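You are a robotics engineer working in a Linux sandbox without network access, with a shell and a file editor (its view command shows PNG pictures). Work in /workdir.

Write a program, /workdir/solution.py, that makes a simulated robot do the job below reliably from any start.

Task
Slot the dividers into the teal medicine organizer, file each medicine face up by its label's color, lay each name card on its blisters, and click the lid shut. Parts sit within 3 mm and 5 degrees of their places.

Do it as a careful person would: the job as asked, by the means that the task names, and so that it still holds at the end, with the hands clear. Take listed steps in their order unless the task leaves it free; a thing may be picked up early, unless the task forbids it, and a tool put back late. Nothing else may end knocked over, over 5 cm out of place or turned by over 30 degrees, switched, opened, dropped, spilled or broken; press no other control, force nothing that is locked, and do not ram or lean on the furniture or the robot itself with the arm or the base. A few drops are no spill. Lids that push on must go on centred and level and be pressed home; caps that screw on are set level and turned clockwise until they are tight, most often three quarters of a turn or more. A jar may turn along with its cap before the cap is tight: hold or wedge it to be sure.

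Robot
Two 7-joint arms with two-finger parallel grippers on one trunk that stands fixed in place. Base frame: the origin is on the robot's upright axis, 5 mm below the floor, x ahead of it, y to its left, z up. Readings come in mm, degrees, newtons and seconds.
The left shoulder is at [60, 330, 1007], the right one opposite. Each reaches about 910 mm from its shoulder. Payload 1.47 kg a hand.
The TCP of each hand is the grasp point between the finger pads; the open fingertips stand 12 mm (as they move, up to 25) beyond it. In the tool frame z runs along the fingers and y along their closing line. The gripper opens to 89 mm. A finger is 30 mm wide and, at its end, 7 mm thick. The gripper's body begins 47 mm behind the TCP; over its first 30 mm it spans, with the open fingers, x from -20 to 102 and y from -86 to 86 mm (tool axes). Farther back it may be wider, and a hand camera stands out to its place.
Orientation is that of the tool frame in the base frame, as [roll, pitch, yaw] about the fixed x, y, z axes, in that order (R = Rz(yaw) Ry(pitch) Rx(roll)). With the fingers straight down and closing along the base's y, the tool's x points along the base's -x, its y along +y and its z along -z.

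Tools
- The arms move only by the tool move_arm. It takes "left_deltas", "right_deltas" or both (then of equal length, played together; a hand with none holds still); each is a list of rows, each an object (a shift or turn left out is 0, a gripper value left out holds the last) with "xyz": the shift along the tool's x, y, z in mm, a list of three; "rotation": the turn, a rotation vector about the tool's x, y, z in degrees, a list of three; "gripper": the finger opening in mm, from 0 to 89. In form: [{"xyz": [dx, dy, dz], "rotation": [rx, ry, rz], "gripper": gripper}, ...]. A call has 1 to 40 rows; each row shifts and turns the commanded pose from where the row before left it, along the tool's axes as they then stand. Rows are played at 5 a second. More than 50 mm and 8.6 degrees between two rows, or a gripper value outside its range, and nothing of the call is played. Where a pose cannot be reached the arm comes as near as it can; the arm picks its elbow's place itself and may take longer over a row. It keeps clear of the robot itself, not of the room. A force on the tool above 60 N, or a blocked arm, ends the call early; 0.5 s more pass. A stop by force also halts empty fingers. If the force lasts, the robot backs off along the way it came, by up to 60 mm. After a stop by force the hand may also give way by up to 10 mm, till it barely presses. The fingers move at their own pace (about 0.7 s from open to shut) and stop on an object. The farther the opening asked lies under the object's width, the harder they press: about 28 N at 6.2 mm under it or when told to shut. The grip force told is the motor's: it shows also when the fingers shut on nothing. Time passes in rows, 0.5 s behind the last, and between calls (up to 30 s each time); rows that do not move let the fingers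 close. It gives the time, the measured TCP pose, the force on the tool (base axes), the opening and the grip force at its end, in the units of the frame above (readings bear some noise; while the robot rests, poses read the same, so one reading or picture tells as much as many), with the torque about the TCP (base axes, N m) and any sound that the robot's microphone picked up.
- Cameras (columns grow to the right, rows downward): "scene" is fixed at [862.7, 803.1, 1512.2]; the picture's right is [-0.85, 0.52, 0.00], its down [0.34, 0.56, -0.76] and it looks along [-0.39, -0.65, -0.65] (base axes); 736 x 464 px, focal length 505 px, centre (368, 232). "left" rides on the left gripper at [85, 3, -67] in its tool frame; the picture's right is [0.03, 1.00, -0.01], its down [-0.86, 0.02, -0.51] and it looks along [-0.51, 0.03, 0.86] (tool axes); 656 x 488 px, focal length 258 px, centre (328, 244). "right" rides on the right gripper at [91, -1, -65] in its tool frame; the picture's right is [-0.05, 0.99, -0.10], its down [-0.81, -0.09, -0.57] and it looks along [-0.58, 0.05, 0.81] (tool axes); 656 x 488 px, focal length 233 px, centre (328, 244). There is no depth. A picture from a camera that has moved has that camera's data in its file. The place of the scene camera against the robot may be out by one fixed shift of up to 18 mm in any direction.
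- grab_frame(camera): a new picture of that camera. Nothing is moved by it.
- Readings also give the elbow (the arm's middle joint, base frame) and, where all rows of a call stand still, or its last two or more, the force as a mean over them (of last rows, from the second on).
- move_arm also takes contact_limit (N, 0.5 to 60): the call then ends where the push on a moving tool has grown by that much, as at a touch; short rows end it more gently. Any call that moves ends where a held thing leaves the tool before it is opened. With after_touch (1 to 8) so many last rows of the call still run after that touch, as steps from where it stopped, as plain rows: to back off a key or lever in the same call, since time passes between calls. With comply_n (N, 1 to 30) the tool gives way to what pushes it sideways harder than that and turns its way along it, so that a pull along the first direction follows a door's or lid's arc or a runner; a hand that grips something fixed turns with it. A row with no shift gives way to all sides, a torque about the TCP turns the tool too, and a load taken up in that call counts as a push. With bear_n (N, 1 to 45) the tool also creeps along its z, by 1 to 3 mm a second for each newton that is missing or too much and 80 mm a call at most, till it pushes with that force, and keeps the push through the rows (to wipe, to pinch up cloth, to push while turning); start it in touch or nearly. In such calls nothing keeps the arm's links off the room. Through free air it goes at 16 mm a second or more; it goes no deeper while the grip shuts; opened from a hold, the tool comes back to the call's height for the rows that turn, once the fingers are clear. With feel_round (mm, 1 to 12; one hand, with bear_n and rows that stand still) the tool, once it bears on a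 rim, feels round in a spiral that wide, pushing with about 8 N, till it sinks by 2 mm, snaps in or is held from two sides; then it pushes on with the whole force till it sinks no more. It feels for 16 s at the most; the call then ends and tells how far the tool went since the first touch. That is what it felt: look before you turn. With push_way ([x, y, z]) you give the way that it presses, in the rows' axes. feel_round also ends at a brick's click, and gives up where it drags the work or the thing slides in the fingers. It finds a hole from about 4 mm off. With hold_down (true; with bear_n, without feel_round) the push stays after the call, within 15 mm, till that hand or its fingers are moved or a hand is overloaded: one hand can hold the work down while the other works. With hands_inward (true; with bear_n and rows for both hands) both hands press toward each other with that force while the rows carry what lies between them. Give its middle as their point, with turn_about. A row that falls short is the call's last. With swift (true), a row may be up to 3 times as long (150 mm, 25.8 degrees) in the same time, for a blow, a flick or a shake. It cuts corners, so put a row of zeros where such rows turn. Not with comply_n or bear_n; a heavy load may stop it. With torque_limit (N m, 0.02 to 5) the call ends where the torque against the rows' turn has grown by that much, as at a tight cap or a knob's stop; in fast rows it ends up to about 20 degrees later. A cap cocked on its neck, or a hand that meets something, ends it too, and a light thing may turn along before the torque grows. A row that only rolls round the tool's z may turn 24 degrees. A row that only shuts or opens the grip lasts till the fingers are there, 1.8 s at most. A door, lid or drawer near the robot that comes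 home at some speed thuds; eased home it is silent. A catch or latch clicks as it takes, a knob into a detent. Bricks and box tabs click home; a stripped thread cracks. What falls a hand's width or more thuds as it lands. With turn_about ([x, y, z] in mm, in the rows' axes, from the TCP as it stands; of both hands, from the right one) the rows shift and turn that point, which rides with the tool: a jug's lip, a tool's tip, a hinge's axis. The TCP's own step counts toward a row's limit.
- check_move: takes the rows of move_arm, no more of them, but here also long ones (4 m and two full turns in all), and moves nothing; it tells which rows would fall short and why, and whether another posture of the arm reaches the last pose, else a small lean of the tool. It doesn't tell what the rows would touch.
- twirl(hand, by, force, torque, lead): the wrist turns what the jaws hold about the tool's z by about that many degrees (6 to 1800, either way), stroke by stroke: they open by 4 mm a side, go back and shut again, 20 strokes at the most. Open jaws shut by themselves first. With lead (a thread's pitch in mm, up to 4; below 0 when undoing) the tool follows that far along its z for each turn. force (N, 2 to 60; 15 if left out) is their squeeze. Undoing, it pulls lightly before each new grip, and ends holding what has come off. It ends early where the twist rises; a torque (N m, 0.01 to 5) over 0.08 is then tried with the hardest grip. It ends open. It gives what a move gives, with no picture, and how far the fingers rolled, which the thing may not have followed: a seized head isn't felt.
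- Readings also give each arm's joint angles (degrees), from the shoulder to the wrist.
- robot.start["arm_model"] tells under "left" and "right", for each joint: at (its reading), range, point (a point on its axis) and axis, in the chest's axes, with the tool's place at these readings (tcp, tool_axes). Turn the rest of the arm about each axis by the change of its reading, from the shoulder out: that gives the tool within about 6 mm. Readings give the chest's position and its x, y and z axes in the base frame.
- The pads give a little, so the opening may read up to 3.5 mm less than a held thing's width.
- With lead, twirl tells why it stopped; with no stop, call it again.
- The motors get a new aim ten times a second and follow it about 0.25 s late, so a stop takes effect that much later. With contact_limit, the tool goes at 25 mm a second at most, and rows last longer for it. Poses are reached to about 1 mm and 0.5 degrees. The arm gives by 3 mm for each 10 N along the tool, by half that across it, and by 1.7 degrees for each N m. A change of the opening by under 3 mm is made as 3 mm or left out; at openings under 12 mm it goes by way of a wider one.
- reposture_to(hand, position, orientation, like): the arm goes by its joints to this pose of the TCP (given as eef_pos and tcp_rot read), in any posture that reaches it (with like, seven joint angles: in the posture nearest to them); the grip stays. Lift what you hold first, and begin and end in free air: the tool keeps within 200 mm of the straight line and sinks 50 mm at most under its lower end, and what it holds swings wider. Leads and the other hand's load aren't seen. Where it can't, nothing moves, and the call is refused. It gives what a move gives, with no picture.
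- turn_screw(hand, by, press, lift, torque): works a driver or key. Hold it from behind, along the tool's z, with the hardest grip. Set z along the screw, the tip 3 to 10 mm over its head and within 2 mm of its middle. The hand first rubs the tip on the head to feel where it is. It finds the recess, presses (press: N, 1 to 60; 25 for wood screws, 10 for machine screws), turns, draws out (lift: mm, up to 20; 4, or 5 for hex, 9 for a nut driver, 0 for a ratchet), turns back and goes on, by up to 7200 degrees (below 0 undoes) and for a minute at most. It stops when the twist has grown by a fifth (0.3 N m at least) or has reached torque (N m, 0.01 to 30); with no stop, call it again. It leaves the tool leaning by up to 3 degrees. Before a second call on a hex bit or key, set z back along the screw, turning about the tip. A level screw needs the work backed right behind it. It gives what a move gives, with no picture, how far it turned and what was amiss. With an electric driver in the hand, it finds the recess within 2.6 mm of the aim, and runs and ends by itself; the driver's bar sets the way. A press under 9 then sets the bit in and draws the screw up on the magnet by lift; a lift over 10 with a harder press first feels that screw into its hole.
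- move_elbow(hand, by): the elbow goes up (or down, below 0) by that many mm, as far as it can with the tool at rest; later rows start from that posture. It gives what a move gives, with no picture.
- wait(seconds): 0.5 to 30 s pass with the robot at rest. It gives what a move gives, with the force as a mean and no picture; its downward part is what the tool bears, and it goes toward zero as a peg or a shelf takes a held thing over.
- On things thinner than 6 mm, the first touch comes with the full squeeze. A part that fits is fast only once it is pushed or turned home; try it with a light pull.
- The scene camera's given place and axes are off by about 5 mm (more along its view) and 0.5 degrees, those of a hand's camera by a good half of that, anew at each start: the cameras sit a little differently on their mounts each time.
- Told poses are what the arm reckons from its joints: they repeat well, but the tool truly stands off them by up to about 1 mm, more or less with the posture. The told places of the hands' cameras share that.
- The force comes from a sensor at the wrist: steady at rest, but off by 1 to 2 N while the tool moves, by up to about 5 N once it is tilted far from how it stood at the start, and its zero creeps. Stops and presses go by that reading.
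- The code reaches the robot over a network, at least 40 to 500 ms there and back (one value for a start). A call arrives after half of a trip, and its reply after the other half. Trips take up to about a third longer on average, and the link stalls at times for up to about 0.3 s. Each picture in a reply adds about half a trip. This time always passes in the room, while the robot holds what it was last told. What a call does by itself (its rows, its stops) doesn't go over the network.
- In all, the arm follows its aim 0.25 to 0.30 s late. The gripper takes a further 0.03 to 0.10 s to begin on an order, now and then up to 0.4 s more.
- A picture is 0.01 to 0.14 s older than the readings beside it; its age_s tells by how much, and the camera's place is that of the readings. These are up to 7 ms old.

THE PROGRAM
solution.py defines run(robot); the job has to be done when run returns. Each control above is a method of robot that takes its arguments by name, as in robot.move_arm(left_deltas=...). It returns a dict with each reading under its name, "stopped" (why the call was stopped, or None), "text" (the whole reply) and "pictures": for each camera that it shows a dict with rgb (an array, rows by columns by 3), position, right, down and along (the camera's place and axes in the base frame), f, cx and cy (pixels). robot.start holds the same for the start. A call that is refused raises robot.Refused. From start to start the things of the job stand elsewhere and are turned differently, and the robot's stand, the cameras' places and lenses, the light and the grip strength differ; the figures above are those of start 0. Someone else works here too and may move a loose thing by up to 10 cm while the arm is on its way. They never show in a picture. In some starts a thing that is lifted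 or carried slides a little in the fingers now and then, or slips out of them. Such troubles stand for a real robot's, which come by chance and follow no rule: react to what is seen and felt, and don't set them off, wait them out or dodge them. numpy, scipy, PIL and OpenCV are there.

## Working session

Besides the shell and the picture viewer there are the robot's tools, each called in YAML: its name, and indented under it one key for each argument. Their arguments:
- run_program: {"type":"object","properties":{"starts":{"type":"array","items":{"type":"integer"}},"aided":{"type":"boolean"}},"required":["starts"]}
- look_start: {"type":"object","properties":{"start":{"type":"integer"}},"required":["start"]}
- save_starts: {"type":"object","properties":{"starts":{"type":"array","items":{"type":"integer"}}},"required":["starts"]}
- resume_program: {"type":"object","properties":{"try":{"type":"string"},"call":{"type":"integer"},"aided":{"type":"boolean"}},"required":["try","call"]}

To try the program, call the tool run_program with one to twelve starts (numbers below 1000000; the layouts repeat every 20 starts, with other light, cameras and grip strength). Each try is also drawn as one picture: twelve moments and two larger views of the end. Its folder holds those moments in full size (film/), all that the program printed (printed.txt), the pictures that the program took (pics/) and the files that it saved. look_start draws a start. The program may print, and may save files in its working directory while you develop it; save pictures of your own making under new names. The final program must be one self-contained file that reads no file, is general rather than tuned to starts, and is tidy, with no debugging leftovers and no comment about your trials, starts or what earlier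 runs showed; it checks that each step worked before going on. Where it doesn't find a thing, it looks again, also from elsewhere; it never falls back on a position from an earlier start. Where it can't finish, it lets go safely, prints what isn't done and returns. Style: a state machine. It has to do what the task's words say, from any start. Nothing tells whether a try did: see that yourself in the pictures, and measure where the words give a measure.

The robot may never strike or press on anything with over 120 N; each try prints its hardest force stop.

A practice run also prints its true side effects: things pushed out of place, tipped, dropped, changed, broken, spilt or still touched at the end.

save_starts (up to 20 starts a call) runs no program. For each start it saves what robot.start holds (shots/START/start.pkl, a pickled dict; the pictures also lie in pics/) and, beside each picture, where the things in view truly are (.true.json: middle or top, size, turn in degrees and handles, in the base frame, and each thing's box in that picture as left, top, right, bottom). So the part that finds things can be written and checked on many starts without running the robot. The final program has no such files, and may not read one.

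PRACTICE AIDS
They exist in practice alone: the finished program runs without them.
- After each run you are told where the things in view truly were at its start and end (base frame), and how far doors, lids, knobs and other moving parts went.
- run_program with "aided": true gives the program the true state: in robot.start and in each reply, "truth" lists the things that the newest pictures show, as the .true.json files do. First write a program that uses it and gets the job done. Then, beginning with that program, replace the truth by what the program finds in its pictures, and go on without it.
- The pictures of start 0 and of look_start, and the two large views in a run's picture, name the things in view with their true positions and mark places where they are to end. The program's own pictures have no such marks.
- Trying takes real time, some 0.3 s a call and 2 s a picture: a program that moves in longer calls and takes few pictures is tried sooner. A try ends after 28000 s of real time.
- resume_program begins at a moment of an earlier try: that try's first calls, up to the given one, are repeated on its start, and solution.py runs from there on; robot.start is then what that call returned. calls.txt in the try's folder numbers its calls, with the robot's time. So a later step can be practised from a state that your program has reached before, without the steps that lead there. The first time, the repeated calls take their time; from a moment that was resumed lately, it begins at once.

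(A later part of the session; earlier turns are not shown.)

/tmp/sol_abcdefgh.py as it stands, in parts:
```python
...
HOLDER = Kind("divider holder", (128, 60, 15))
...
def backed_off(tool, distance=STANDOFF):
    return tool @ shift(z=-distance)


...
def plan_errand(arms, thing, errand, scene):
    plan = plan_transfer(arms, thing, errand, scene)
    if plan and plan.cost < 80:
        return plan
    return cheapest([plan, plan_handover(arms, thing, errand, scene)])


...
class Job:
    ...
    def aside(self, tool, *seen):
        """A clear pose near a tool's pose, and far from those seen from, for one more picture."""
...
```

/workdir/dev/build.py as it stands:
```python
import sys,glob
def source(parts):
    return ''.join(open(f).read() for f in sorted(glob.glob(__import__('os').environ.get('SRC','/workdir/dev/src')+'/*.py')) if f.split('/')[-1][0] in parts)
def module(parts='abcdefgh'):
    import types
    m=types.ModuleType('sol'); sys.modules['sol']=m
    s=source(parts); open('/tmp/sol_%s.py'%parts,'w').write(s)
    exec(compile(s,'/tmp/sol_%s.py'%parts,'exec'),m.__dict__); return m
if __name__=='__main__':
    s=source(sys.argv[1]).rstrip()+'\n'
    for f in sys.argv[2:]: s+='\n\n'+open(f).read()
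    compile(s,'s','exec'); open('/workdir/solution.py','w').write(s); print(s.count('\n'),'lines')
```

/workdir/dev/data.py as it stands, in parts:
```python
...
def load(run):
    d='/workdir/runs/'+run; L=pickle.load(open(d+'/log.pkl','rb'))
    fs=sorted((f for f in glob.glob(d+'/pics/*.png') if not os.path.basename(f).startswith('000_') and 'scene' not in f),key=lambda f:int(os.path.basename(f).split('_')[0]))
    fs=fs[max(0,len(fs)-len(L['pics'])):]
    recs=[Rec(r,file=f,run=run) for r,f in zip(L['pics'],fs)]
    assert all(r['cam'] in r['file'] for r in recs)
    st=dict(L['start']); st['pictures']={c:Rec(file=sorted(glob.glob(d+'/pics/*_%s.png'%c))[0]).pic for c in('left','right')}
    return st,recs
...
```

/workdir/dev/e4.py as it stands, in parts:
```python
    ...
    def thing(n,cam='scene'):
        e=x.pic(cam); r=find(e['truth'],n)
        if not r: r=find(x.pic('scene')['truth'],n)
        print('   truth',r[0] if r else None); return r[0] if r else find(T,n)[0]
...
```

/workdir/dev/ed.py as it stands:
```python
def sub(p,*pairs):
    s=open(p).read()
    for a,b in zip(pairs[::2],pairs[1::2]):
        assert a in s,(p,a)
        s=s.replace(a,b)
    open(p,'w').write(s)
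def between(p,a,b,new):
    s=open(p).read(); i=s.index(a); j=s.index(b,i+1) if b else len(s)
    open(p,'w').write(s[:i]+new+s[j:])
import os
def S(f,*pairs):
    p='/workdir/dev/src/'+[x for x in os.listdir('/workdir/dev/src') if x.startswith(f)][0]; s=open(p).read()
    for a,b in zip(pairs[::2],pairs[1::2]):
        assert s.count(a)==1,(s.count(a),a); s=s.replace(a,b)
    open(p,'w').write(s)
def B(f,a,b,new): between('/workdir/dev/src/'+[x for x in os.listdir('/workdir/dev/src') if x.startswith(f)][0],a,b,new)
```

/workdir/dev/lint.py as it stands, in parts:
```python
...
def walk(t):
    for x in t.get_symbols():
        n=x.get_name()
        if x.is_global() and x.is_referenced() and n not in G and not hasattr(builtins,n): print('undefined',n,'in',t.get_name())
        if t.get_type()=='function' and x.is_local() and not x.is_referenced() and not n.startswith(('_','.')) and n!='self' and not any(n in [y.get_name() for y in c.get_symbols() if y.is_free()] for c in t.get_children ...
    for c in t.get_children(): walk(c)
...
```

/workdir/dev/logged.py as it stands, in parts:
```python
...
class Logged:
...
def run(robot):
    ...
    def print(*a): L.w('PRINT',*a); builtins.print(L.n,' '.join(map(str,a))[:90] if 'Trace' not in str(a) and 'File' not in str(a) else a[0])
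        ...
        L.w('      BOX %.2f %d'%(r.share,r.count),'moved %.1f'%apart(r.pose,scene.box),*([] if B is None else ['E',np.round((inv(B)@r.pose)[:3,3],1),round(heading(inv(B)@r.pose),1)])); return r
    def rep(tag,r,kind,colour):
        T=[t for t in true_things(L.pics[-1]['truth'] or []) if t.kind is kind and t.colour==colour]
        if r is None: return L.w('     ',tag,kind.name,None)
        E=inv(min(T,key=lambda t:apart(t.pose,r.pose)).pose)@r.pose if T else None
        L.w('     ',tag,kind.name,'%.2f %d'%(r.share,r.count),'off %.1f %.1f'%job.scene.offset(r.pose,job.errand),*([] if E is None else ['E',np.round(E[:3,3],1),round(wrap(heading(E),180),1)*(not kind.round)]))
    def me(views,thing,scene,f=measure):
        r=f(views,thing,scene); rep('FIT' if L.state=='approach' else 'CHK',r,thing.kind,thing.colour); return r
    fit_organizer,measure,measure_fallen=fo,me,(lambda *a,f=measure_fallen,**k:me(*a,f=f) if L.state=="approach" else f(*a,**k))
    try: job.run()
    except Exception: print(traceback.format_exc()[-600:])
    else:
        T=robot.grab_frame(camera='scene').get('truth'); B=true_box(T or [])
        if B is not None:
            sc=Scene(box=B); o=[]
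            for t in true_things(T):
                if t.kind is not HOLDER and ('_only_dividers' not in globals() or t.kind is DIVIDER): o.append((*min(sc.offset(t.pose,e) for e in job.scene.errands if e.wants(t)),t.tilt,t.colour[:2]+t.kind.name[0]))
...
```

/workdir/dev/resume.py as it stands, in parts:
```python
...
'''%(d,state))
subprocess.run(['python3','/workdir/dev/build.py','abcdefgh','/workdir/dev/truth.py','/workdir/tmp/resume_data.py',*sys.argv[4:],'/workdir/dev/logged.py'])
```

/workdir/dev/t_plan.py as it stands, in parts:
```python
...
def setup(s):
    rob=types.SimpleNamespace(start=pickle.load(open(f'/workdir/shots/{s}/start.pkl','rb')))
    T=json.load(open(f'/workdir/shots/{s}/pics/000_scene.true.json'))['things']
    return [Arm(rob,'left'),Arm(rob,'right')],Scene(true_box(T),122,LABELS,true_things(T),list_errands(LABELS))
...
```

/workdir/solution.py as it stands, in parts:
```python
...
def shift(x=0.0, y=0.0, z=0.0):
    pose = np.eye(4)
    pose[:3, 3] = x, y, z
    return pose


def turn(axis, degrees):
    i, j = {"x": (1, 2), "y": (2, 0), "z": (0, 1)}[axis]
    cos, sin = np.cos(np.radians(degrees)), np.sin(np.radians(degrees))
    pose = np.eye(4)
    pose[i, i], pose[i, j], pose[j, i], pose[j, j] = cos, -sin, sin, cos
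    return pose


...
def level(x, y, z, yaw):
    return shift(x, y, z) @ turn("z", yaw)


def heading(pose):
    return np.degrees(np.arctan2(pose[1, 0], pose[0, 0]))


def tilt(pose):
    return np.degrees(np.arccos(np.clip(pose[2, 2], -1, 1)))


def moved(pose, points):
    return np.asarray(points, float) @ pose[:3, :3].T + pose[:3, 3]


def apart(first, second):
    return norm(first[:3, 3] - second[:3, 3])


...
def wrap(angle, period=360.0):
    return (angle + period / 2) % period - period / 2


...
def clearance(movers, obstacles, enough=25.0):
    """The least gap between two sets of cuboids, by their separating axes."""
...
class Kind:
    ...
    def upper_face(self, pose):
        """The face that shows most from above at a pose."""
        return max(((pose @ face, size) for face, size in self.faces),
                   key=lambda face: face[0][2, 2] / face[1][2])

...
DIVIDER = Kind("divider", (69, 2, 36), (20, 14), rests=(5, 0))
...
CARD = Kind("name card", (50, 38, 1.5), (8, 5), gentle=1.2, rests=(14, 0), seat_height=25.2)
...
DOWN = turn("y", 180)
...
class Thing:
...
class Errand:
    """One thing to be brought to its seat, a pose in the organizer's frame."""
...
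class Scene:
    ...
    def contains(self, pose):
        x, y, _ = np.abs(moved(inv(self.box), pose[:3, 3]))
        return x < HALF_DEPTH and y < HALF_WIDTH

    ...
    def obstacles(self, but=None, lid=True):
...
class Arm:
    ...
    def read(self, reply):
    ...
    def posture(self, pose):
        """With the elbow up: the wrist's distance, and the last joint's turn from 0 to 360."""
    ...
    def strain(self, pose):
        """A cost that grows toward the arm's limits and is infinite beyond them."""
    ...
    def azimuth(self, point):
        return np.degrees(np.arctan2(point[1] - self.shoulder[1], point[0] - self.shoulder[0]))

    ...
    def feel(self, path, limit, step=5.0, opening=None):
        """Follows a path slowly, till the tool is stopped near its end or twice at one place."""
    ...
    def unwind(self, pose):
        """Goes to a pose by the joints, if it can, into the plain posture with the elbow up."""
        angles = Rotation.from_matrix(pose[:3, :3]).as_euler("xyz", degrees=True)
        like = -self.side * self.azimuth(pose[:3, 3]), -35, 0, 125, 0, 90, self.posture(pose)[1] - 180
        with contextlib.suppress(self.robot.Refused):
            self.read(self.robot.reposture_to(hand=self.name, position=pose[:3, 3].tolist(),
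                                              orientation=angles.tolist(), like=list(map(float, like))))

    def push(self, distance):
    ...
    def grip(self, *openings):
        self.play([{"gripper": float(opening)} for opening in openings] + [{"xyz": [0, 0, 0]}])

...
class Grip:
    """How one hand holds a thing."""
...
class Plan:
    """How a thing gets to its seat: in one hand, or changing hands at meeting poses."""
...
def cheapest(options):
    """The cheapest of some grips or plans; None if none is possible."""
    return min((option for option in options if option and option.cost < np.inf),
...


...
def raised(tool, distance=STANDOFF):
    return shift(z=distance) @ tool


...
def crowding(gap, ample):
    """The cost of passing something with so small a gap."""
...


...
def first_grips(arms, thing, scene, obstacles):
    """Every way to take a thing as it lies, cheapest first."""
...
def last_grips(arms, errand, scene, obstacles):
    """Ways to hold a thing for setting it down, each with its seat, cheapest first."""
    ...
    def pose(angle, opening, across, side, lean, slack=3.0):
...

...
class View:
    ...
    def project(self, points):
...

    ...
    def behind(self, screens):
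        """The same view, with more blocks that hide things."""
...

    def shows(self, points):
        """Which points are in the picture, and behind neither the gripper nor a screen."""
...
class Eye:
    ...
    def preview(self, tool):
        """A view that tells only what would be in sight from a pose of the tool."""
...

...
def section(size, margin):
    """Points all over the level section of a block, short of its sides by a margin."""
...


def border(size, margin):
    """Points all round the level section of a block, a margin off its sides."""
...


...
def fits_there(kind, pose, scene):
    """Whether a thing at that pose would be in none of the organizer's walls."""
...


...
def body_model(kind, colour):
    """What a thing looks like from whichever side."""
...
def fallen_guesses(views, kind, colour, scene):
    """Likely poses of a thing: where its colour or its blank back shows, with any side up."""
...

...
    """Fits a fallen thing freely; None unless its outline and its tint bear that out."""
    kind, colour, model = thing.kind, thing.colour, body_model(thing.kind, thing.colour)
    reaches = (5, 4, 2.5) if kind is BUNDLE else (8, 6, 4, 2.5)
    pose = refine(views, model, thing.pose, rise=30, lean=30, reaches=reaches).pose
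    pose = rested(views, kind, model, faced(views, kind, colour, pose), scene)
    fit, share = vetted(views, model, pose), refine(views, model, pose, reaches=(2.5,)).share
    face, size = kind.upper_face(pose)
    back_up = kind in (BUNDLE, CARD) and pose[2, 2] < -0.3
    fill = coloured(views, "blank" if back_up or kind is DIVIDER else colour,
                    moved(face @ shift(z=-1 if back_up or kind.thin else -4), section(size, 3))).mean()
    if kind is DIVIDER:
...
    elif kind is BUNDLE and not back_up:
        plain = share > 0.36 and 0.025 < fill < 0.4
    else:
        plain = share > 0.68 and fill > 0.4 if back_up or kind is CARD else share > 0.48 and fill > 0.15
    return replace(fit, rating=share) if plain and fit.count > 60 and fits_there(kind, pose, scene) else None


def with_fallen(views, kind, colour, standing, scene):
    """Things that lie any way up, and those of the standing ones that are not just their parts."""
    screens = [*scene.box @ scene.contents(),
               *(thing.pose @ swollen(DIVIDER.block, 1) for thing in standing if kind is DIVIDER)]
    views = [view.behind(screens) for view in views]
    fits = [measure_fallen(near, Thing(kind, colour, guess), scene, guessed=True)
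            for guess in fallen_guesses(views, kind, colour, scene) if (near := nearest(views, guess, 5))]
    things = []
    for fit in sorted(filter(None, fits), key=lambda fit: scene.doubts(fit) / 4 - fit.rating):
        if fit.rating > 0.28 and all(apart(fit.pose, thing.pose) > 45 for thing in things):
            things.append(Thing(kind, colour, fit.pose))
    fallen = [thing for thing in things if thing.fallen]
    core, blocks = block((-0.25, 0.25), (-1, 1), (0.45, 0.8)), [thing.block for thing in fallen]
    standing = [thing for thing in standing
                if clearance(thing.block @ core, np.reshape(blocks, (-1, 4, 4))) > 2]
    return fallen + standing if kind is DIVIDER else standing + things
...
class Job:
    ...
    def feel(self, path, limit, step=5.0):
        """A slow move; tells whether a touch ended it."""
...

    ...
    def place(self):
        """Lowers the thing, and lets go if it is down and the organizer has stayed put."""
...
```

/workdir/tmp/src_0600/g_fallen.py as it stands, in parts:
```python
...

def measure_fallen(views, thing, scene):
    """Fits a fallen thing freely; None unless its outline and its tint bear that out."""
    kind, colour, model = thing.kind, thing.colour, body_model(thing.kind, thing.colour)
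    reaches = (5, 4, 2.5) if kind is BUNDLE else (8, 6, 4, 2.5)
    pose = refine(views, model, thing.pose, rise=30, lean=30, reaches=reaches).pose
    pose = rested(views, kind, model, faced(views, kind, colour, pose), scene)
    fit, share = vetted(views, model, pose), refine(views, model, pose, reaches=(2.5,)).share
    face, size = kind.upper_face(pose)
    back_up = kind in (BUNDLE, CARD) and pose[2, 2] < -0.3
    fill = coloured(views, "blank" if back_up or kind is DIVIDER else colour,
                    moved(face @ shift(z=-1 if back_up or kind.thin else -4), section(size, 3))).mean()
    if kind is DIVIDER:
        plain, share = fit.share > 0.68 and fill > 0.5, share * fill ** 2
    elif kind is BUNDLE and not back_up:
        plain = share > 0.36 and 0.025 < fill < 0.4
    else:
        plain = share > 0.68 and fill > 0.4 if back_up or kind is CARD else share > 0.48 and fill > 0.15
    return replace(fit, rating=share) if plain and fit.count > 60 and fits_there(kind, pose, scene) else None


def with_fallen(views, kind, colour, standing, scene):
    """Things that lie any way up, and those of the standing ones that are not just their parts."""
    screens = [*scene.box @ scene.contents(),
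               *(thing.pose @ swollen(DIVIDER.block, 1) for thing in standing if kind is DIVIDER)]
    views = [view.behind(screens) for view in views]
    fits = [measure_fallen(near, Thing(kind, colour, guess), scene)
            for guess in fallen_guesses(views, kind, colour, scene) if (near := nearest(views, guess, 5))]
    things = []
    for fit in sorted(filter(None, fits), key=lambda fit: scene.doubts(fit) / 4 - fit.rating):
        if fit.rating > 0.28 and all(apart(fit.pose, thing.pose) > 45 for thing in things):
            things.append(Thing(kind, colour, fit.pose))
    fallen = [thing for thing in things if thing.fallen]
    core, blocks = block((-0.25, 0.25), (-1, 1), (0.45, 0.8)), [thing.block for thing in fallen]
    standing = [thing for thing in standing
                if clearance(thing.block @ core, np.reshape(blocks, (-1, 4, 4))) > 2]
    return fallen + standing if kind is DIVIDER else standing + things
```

```bash
cd /workdir/dev && python3 - <<'E'
from ed import *
S('g_','def measure_fallen(views, thing, scene):','def measure_fallen(views, thing, scene, guessed=False):',
'''        plain, share = fit.share > 0.68 and fill > 0.5, share * fill ** 2
''','''        bar = 0.45 if scene.contains(pose) and not guessed else 0.68    # white labels hide its edges
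        plain, share = fit.share > bar and fill > 0.5, share * fill ** 2
''','measure_fallen(near, Thing(kind, colour, guess), scene)','measure_fallen(near, Thing(kind, colour, guess), scene, guessed=True)')
sub('logged.py','(lambda *a,f=measure_fallen:me(*a,f=f) if L.state=="approach" else f(*a))','(lambda *a,f=measure_fallen,**k:me(*a,f=f) if L.state=="approach" else f(*a,**k))')
E
cd /workdir && python3 dev/build.py abcdefgh && awk 'length>100' solution.py | wc -l; cd dev/src; awk 'length>100{print FILENAME":"FNR": "$0}' *.py
```

```text
2116 lines
42
b_parts.py:146:             errands.append(Errand(CARD, colour, floor @ shift(z=kind.size[2] + CARD.size[2] / 2), 2))
b_parts.py:182:         """Whether a thing has fallen, or is a divider that stands on its edge outside the holder."""
b_parts.py:188:         yaw = 0 if errand.kind.round else wrap(heading(error), 180 if errand.kind is DIVIDER else 90)
c_arm.py:90:             reply = self.robot.move_arm(**{self.name + "_deltas": rows[first:first + 40]}, **options)
c_arm.py:126:         like = -self.side * self.azimuth(pose[:3, 3]), -35, 0, 125, 0, 90, self.posture(pose)[1] - 180
c_arm.py:129:                                               orientation=angles.tolist(), like=list(map(float, like))))
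d_planner.py:59:         options.append((5 * rank + abs(lean) / 5 + (lean / 15) ** 2 + (abs(offset) + abs(corner)) / 2,
d_planner.py:102:             + sum(60 for other in scene.shunned if apart(tool, other) < 12 and askew(tool, other) < 18))
d_planner.py:137:             grip = rate_pick(arm, thing, turn("z", angle) @ hold, kind.size[1], scene, obstacles, bound)
d_planner.py:140:                 swing = abs(heading(inv(thing.pose) @ scene.box @ seat)) / (15 if kind is CARD else 120)
d_planner.py:141:                 best = cheapest([best, Plan(cost + grip.cost + place_cost + swing, (grip,), seat)]) or best
d_planner.py:173:             grip = rate_pick(arm, thing, frame @ turn("z", angle) @ hold, aspect.size[1], scene, obstacles)
d_planner.py:176:                 grips.append(replace(grip, cost=grip.cost + cost * (1 + 2 * flat) + 15 * flat, flat=flat))
d_planner.py:194:             grip = Grip(cost + place_cost, arm, turn("z", angle) @ hold, kind.size[1], kind.size[1] + 16)
d_planner.py:208:     firsts, lasts = first_grips(arms, thing, scene, obstacles), last_grips(arms, errand, scene, obstacles)
d_planner.py:245:               *((*(inv(start) @ scene.box @ shift(*cell))[:2, 3], 0, 0) for cell in scene.labels.values())]
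d_planner.py:257:         tools = np.array([level(*pose[:2, 3], top, heading(pose) + yaw) @ DOWN for pose in (start, end)])
d_planner.py:311:     for arm, across, side, lean in itertools.product(arms, (-85, -45, 45, 85), (-1, 1), range(0, 30, 5)):
e_views.py:207:         pixels, beyond, ahead = view.project(moved(pose, [points, points + outward, points + along]))
e_views.py:232:                        view.project(moved(pose, points + way * outward) + np.array(offsets)[:, None]))
e_views.py:314:         fit = refine([view], finger_model(view.opening), view.tool, rise=30, reaches=(16, 10, 5, 2.5))
f_finding.py:161:     poses = [level(*(pose @ top)[:3, 3], heading(pose)) @ turn("x", lean) @ inv(top) for lean in leans]
f_finding.py:184:     return tipped.pose if tilt(tipped.pose) > 8 and tipped.share > max(0.7, fit.share + 0.2) else pose
g_fallen.py:30:     grid = moved(scene.box, np.mgrid[-170:200:VOXEL, -450:480:VOXEL, 2:50:VOXEL].transpose(1, 2, 3, 0))
g_fallen.py:35:     tips = [np.eye(4)] + [turn(axis, a) for axis in "xy" * kind.thin for a in range(-75, 91, 15) if a]
g_fallen.py:43:         options += [(plan[i, j], level(*grid[i, j, ratings[i, j].argmax()], heading(scene.box)) @ axes)
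g_fallen.py:75:     """How much squarer a divider's corners are at its top than at its bottom, where they are cut."""
g_fallen.py:78:         own = refine([view], body_model(DIVIDER, "white"), pose, rise=6, lean=6, reaches=(3, 2)).pose
g_fallen.py:80:             points = moved(own, [(end * (34.5 - inset), 0, edge * (18 - inset)) for inset in (4, 0.7, -1.5)])
g_fallen.py:84:                 sums[row] += np.array([(corner - inside) @ step, step @ step]) / (1 + step @ step / 1600)
g_fallen.py:121:                     moved(face @ shift(z=-1 if back_up or kind.thin else -4), section(size, 3))).mean()
g_fallen.py:123:         bar = 0.45 if scene.contains(pose) and not guessed else 0.68    # white labels hide its edges
g_fallen.py:128:         plain = share > 0.68 and fill > 0.4 if back_up or kind is CARD else share > 0.48 and fill > 0.15
g_fallen.py:129:     return replace(fit, rating=share) if plain and fit.count > 60 and fits_there(kind, pose, scene) else None
g_fallen.py:138:             for guess in fallen_guesses(views, kind, colour, scene) if (near := nearest(views, guess, 5))]
h_job.py:155:             shown = self.eyes[self.arm].preview(pose).behind(screens).shows(moved(face, border(size, 1)))
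h_job.py:187:             pose = backed_off(arm.pose_at(np.array([*point, twist, *axis * lean])), distance + extra)
h_job.py:208:         """Notes the lid's angle and the things that are still to be filed; tells if all are seen."""
h_job.py:220:                 loose = sorted(with_fallen(views, kind, colour, loose, scene), key=scene.doubts)[:count]
h_job.py:236:                 print(f"The {errand} stays {distance:.1f} mm and {angle:.0f} degrees off its place.")
h_job.py:354:         """Picks the next errand of the stage in hand; what lies astray in the organizer is first."""
h_job.py:388:         if self.feel([raised(start, 40), raised(start, 8)], 3) or self.feel([raised(start, -8)], 3, 1.5):
```

```bash
cd /workdir && cp solution.py tmp/before_wrap.py && cd dev && python3 - <<'E'
from ed import *
def W(f,head,tail,indent): S(f,head+' '+tail,head+'\n'+' '*indent+tail)
def H(f,head,tail,indent): S(f,head+tail,head+'\n'+' '*indent+tail)
H('b_','errands.append(','Errand(CARD, colour',16)
S('b_','"""Whether a thing has fallen, or is a divider that stands on its edge outside the holder."""','"""Whether a thing has fallen, or is a divider that stands outside the holder."""')
S('b_','yaw = 0 if errand.kind.round else wrap(heading(error), 180 if errand.kind is DIVIDER else 90)','yaw = (0 if errand.kind.round\n               else wrap(heading(error), 180 if errand.kind is DIVIDER else 90))')
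W('c_','rows[first:first + 40]},','**options)',40)
S('c_','like = -self.side * self.azimuth(pose[:3, 3]), -35, 0, 125, 0, 90, self.posture(pose)[1] - 180','like = (-self.side * self.azimuth(pose[:3, 3]), -35, 0, 125, 0, 90,\n                self.posture(pose)[1] - 180)')
S('c_','''self.robot.reposture_to(hand=self.name, position=pose[:3, 3].tolist(),
                                              orientation=angles.tolist(), like=list(map(float, like))))''','''self.robot.reposture_to(
                hand=self.name, position=pose[:3, 3].tolist(), orientation=angles.tolist(),
                like=list(map(float, like))))''')
S('d_','''(lean / 15) ** 2 + (abs(offset) + abs(corner)) / 2,
                        hold))''','''(lean / 15) ** 2
                        + (abs(offset) + abs(corner)) / 2, hold))''')
W('d_','for other in scene.shunned','if apart(tool, other) < 12',18)
W('d_','turn("z", angle) @ hold, kind.size[1],','scene, obstacles, bound)',29)
S('d_','swing = abs(heading(inv(thing.pose) @ scene.box @ seat)) / (15 if kind is CARD else 120)','swing = (abs(heading(inv(thing.pose) @ scene.box @ seat))\n                         / (15 if kind is CARD else 120))')
H('d_','best = cheapest(','[best, Plan(cost + grip.cost',20)
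W('d_','frame @ turn("z", angle) @ hold, aspect.size[1],','scene, obstacles)',29)
H('d_','grips.append(','replace(grip, cost=',20)
W('d_','Grip(cost + place_cost, arm, turn("z", angle) @ hold,','kind.size[1], kind.size[1] + 16)',24)
S('d_','firsts, lasts = first_grips(arms, thing, scene, obstacles), last_grips(arms, errand, scene, obstacles)','firsts, lasts = (first_grips(arms, thing, scene, obstacles),\n                     last_grips(arms, errand, scene, obstacles))')
W('d_','shift(*cell))[:2, 3], 0, 0)','for cell in scene.labels',16)
W('d_','heading(pose) + yaw) @ DOWN','for pose in (start, end)])',26)
H('d_','for arm, across, side, lean in itertools.product(','arms, (-85',12)
H('e_','pixels, beyond, ahead = view.project(','moved(pose, [points',12)
W('e_','view.project(moved(pose, points + way * outward)','+ np.array(offsets)',36)
W('e_','view.tool, rise=30,','reaches=(16, 10, 5, 2.5))',21)
W('f_','@ turn("x", lean) @ inv(top)','for lean in leans]',13)
S('f_','return tipped.pose if tilt(tipped.pose) > 8 and tipped.share > max(0.7, fit.share + 0.2) else pose','return (tipped.pose if tilt(tipped.pose) > 8 and tipped.share > max(0.7, fit.share + 0.2)\n            else pose)')
W('g_','grid = moved(scene.box,','np.mgrid',17)
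W('g_','[turn(axis, a) for axis in "xy" * kind.thin','for a in range(-75',26)
W('g_','options += [(plan[i, j],','level(*grid',21)
S('g_',"at its top than at its bottom, where they are cut.","at its top than the cut ones at its bottom.")
W('g_','body_model(DIVIDER, "white"), pose, rise=6, lean=6,','reaches=(3, 2))',21)
W('g_','edge * (18 - inset))','for inset in',33)
S('g_','sums[row] += np.array([(corner - inside) @ step, step @ step]) / (1 + step @ step / 1600)','sums[row] += (np.array([(corner - inside) @ step, step @ step])\n                              / (1 + step @ step / 1600))')
W('g_','kind.thin else -4),','section(size, 3))).mean()',26)
S('g_','    # white labels hide its edges','    # labels hide its edges')
S('g_','plain = share > 0.68 and fill > 0.4 if back_up or kind is CARD else share > 0.48 and fill > 0.15','plain = (share > 0.68 and fill > 0.4 if back_up or kind is CARD\n                 else share > 0.48 and fill > 0.15)')
S('g_','return replace(fit, rating=share) if plain and fit.count > 60 and fits_there(kind, pose, scene) else None','return (replace(fit, rating=share) if plain and fit.count > 60 and fits_there(kind, pose, scene)\n            else None)')
W('g_','fallen_guesses(views, kind, colour, scene)','if (near :=',12)
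H('h_','.behind(screens).shows(','moved(face, border',16)
W('h_','*axis * lean])),','distance + extra)',30)
S('h_',"Notes the lid's angle and the things that are still to be filed; tells if all are seen.","Notes the lid's angle and the things still to be filed; tells whether all are seen.")
W('h_','sorted(with_fallen(views, kind, colour, loose, scene),','key=scene.doubts)',31)
S('h_','''print(f"The {errand} stays {distance:.1f} mm and {angle:.0f} degrees off its place.")''','''print(f"The {errand} stays {distance:.1f} mm and {angle:.0f} degrees "
                      "off its place.")''')
S('h_',"Picks the next errand of the stage in hand; what lies astray in the organizer is first.","Picks the next errand of the stage in hand; what lies astray comes first.")
S('h_','if self.feel([raised(start, 40), raised(start, 8)], 3) or self.feel([raised(start, -8)], 3, 1.5):','if (self.feel([raised(start, 40), raised(start, 8)], 3)\n                or self.feel([raised(start, -8)], 3, 1.5)):')
E
cat > same.py <<'E'
import ast,sys
def d(p):
    t=ast.parse(open(p).read())
    for n in ast.walk(t):
        if isinstance(n,(ast.FunctionDef,ast.ClassDef,ast.Module)) and ast.get_docstring(n): n.body=n.body[1:]
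    return ast.dump(t)
print('same' if d(sys.argv[1])==d(sys.argv[2]) else 'DIFFERENT')
E
cd /workdir && python3 dev/build.py abcdefgh && awk 'length>100' solution.py; python3 dev/same.py solution.py tmp/before_wrap.py; python3 dev/lint.py | grep -v "unused local"; cd dev; timeout 400 python3 t_plan.py | tail -22 | cut -c1-170
```

```text
2152 lines
same
unknown attrs ['x', 'start', 'move_arm', 'Refused', 'reposture_to', 'grab_frame', 'value']
unused attrs []
long lines 0 max 100
0 2.2s divw l c27 l15 g2.9 | divw r c17 l20 g6.2 | carr [   0.    6. -180.] b28 l c27 l0 g5.7 | namb r c29 l20 g8.1 | namg r c28 l20 g8.1
1 2.1s carr [   0.    6. -180.] b28 l c27 l0 g18.7
2 3.2s carr [4. 0. 0.] b28 l c29 l10 g14.5 | blip l c21 l25 g4.1 | namg r c39 l25 g4.2
3 2.0s carr [4. 0. 0.] b28 l c27 l0 g18.7
4 2.3s carr [4. 0. 0.] b27 l c41 l20 g12.5
5 2.0s carr [ 4. -0.  0.] b28 l c26 l0 g16.0
6 1.9s carr [   0.    6. -180.] b28 l c27 l0 g18.7
7 1.9s carr [   0.    6. -180.] b28 l c26 l0 g8.7
8 2.0s carr [ 4. -0.  0.] b28 l c26 l0 g18.7
9 1.9s carr [4. 0. 0.] b28 r c28 l0 g11.0
10 2.6s carr [   0.    6. -180.] b28 l c31 l0 g18.7
11 2.1s carr [  0.  -6. 180.] b28 l c29 l0 g13.8
12 2.1s carr [ 4. -0.  0.] b27 l c62 l20 g1.9
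13 2.1s carr [4. 0. 0.] b28 l c26 l0 g18.7
14 2.3s carr [  0.  -6. 180.] b28 l c32 l0 g7.9
15 2.7s carr [ 4. -0.  0.] b28 l c25 l0 g9.6
16 2.9s carr [   0.    6. -180.] b28 l c26 l0 g18.7
17 2.6s carr [  0.  -6. 180.] b28 l c26 l0 g16.6
18 2.6s carr [   0.    6. -180.] b28 l c27 l0 g18.7
19 3.1s carr [4. 0. 0.] b28 l c25 l0 g18.7 | namg r c33 l25 g4.7
```

```bash
cd /workdir/dev && cat > t_aside.py <<'E'
from t_plan import *
st=pickle.load(open('/workdir/shots/6/start.pkl','rb'))
job=Job(types.SimpleNamespace(start=st)); arms,sc=setup(6); job.scene=sc
th=[t for t in sc.things if t.kind is DIVIDER][0]; e=sc.errands[0]
for pose in (th.pose, sc.box@level(25,-25,5,85)@turn('x',90)):
    th.pose=pose; P=plan_errand(job.arms,th,e,sc); job.thing=th; job.arm=P.grips[0].arm
    so=backed_off(pose@P.grips[0].hold); a=job.aside(so); b=job.aside(so,a)
    print([np.round(moved(inv(sc.box)@p,(85,0,-67))) for p in (a,so,b)])
for th in sc.things:
    if th.kind is HOLDER: continue
    job.thing=th; job.aside(so)
E
python3 t_aside.py && timeout 500 python3 t_meas.py '028_*' approach | tail -4 | cut -c1-200
```

```text
Traceback (most recent call last):
  File "/workdir/dev/t_aside.py", line 3, in <module>
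    job=Job(types.SimpleNamespace(start=st)); arms,sc=setup(6); job.scene=sc
        ^^^
NameError: name 'Job' is not defined
```

```bash
cd /workdir/dev && sed -i "1a exec(open('src/h_job.py').read())" t_aside.py && python3 t_aside.py && timeout 500 python3 t_meas.py '028_*' approach | tail -4 | cut -c1-200
```

```text
Traceback (most recent call last):
  File "/workdir/dev/t_aside.py", line 4, in <module>
    job=Job(types.SimpleNamespace(start=st)); arms,sc=setup(6); job.scene=sc
  File "<string>", line 47, in __init__
NameError: name 'Eye' is not defined
```

```bash
cd /workdir/dev && sed -i "2s/.*/for f in 'e_views f_finding g_fallen h_job'.split(): exec(open('src\/%s.py'%f).read())/" t_aside.py && python3 t_aside.py && timeout 500 python3 t_meas.py '028_*' approach | tail -4 | cut -c1-200
```

```text
[array([   1., -154.,  200.]), array([  52., -197.,  175.]), array([  15., -253.,  200.])]
[array([-19., -71., 178.]), array([-60., -18., 153.]), array([-64., -67., 178.])]
tub 7 [0.61 0.63 0.64 0.66 0.67] [ 0.43  0.04 -0.  ] [0.78 0.34 0.  ] [1.63 0.69 0.01]
pot 5 [0.41 0.61 0.71 0.73 0.79] [0.18 0.55 0.13] [0.49 0.56 0.37] [0.98 1.22 0.8 ]
blister bundle 12 [0.71 0.73 0.77 0.82 0.85] [ 0.46  0.17 -0.11] [0.85 0.7  0.18] [2.17 1.2  0.37]
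name card 12 [0.71 0.74 0.77 0.83 0.84] [ 0.28 -0.07 -0.39] [0.89 0.57 0.9 ] [1.56 0.86 2.18]
```

```bash
cd /workdir/dev && python3 - <<'E'
from ed import *
B('h_','        offsets = [(x, y, 25) for x in (-45, 0) + (-85,)','    def examine','''        steps = [shift(x, y, 25) for x in (-45, 0) for y in (-50, 50)] + [shift(z=50)]
        steps += [level(0, 0, 25, yaw) for yaw in (-95, -65, 65, 95) if thing.fallen]
        frame = level(*tool[:3, 3], heading(tool))
        return min((frame @ step @ inv(frame) @ tool for step in steps), key=cost)

''')
E
python3 t_aside.py; cd /workdir; python3 dev/build.py abcdefgh; python3 dev/lint.py | grep -v "unused local"; rm -rf tmp/src_033; cp -r dev/src tmp/src_033; cp solution.py tmp/solution_033.py
```

```text
[array([   1., -154.,  200.]), array([  52., -197.,  175.]), array([  15., -253.,  200.])]
[array([ 40.,  59., 178.]), array([-60., -18., 153.]), array([ 40.,  59., 178.])]
2153 lines
unknown attrs ['x', 'start', 'move_arm', 'Refused', 'reposture_to', 'grab_frame', 'value']
unused attrs []
long lines 0 max 100
```

```bash
cd /workdir/dev && python3 - <<'E'
from ed import *
B('h_','        screens = self.scene.obstacles(but=thing, lid=False)\n        face','        steps = [shift(x','''        eye, screens = self.eyes[self.arm], self.scene.obstacles(but=thing, lid=False)
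        face, size = thing.kind.upper_face(thing.pose)
        cameras = [pose @ eye.mount for pose in (tool, *seen, *self.vain_looks)]

        def cost(pose):
            shown = eye.preview(pose).behind(screens).shows(moved(face, border(size, 1))).mean()
            return (self.arm.strain(pose) + crowding(clearance(pose @ gripper, obstacles), 15)
                    - min(apart(pose @ eye.mount, camera) for camera in cameras) / 5
                    + apart(pose, self.arm.pose) / 100 - 30 * thing.fallen * shown)

''')
E
python3 t_aside.py; cd /workdir; python3 dev/build.py abcdefgh; python3 dev/lint.py | grep -v "unused local"; rm -rf tmp/src_033; cp -r dev/src tmp/src_033; cp solution.py tmp/solution_033.py
```

```text
[array([   1., -154.,  200.]), array([  52., -197.,  175.]), array([  15., -253.,  200.])]
[array([ 40.,  59., 178.]), array([-60., -18., 153.]), array([  25., -110.,  178.])]
2153 lines
unknown attrs ['x', 'start', 'move_arm', 'Refused', 'reposture_to', 'grab_frame', 'value']
unused attrs []
long lines 0 max 100
```

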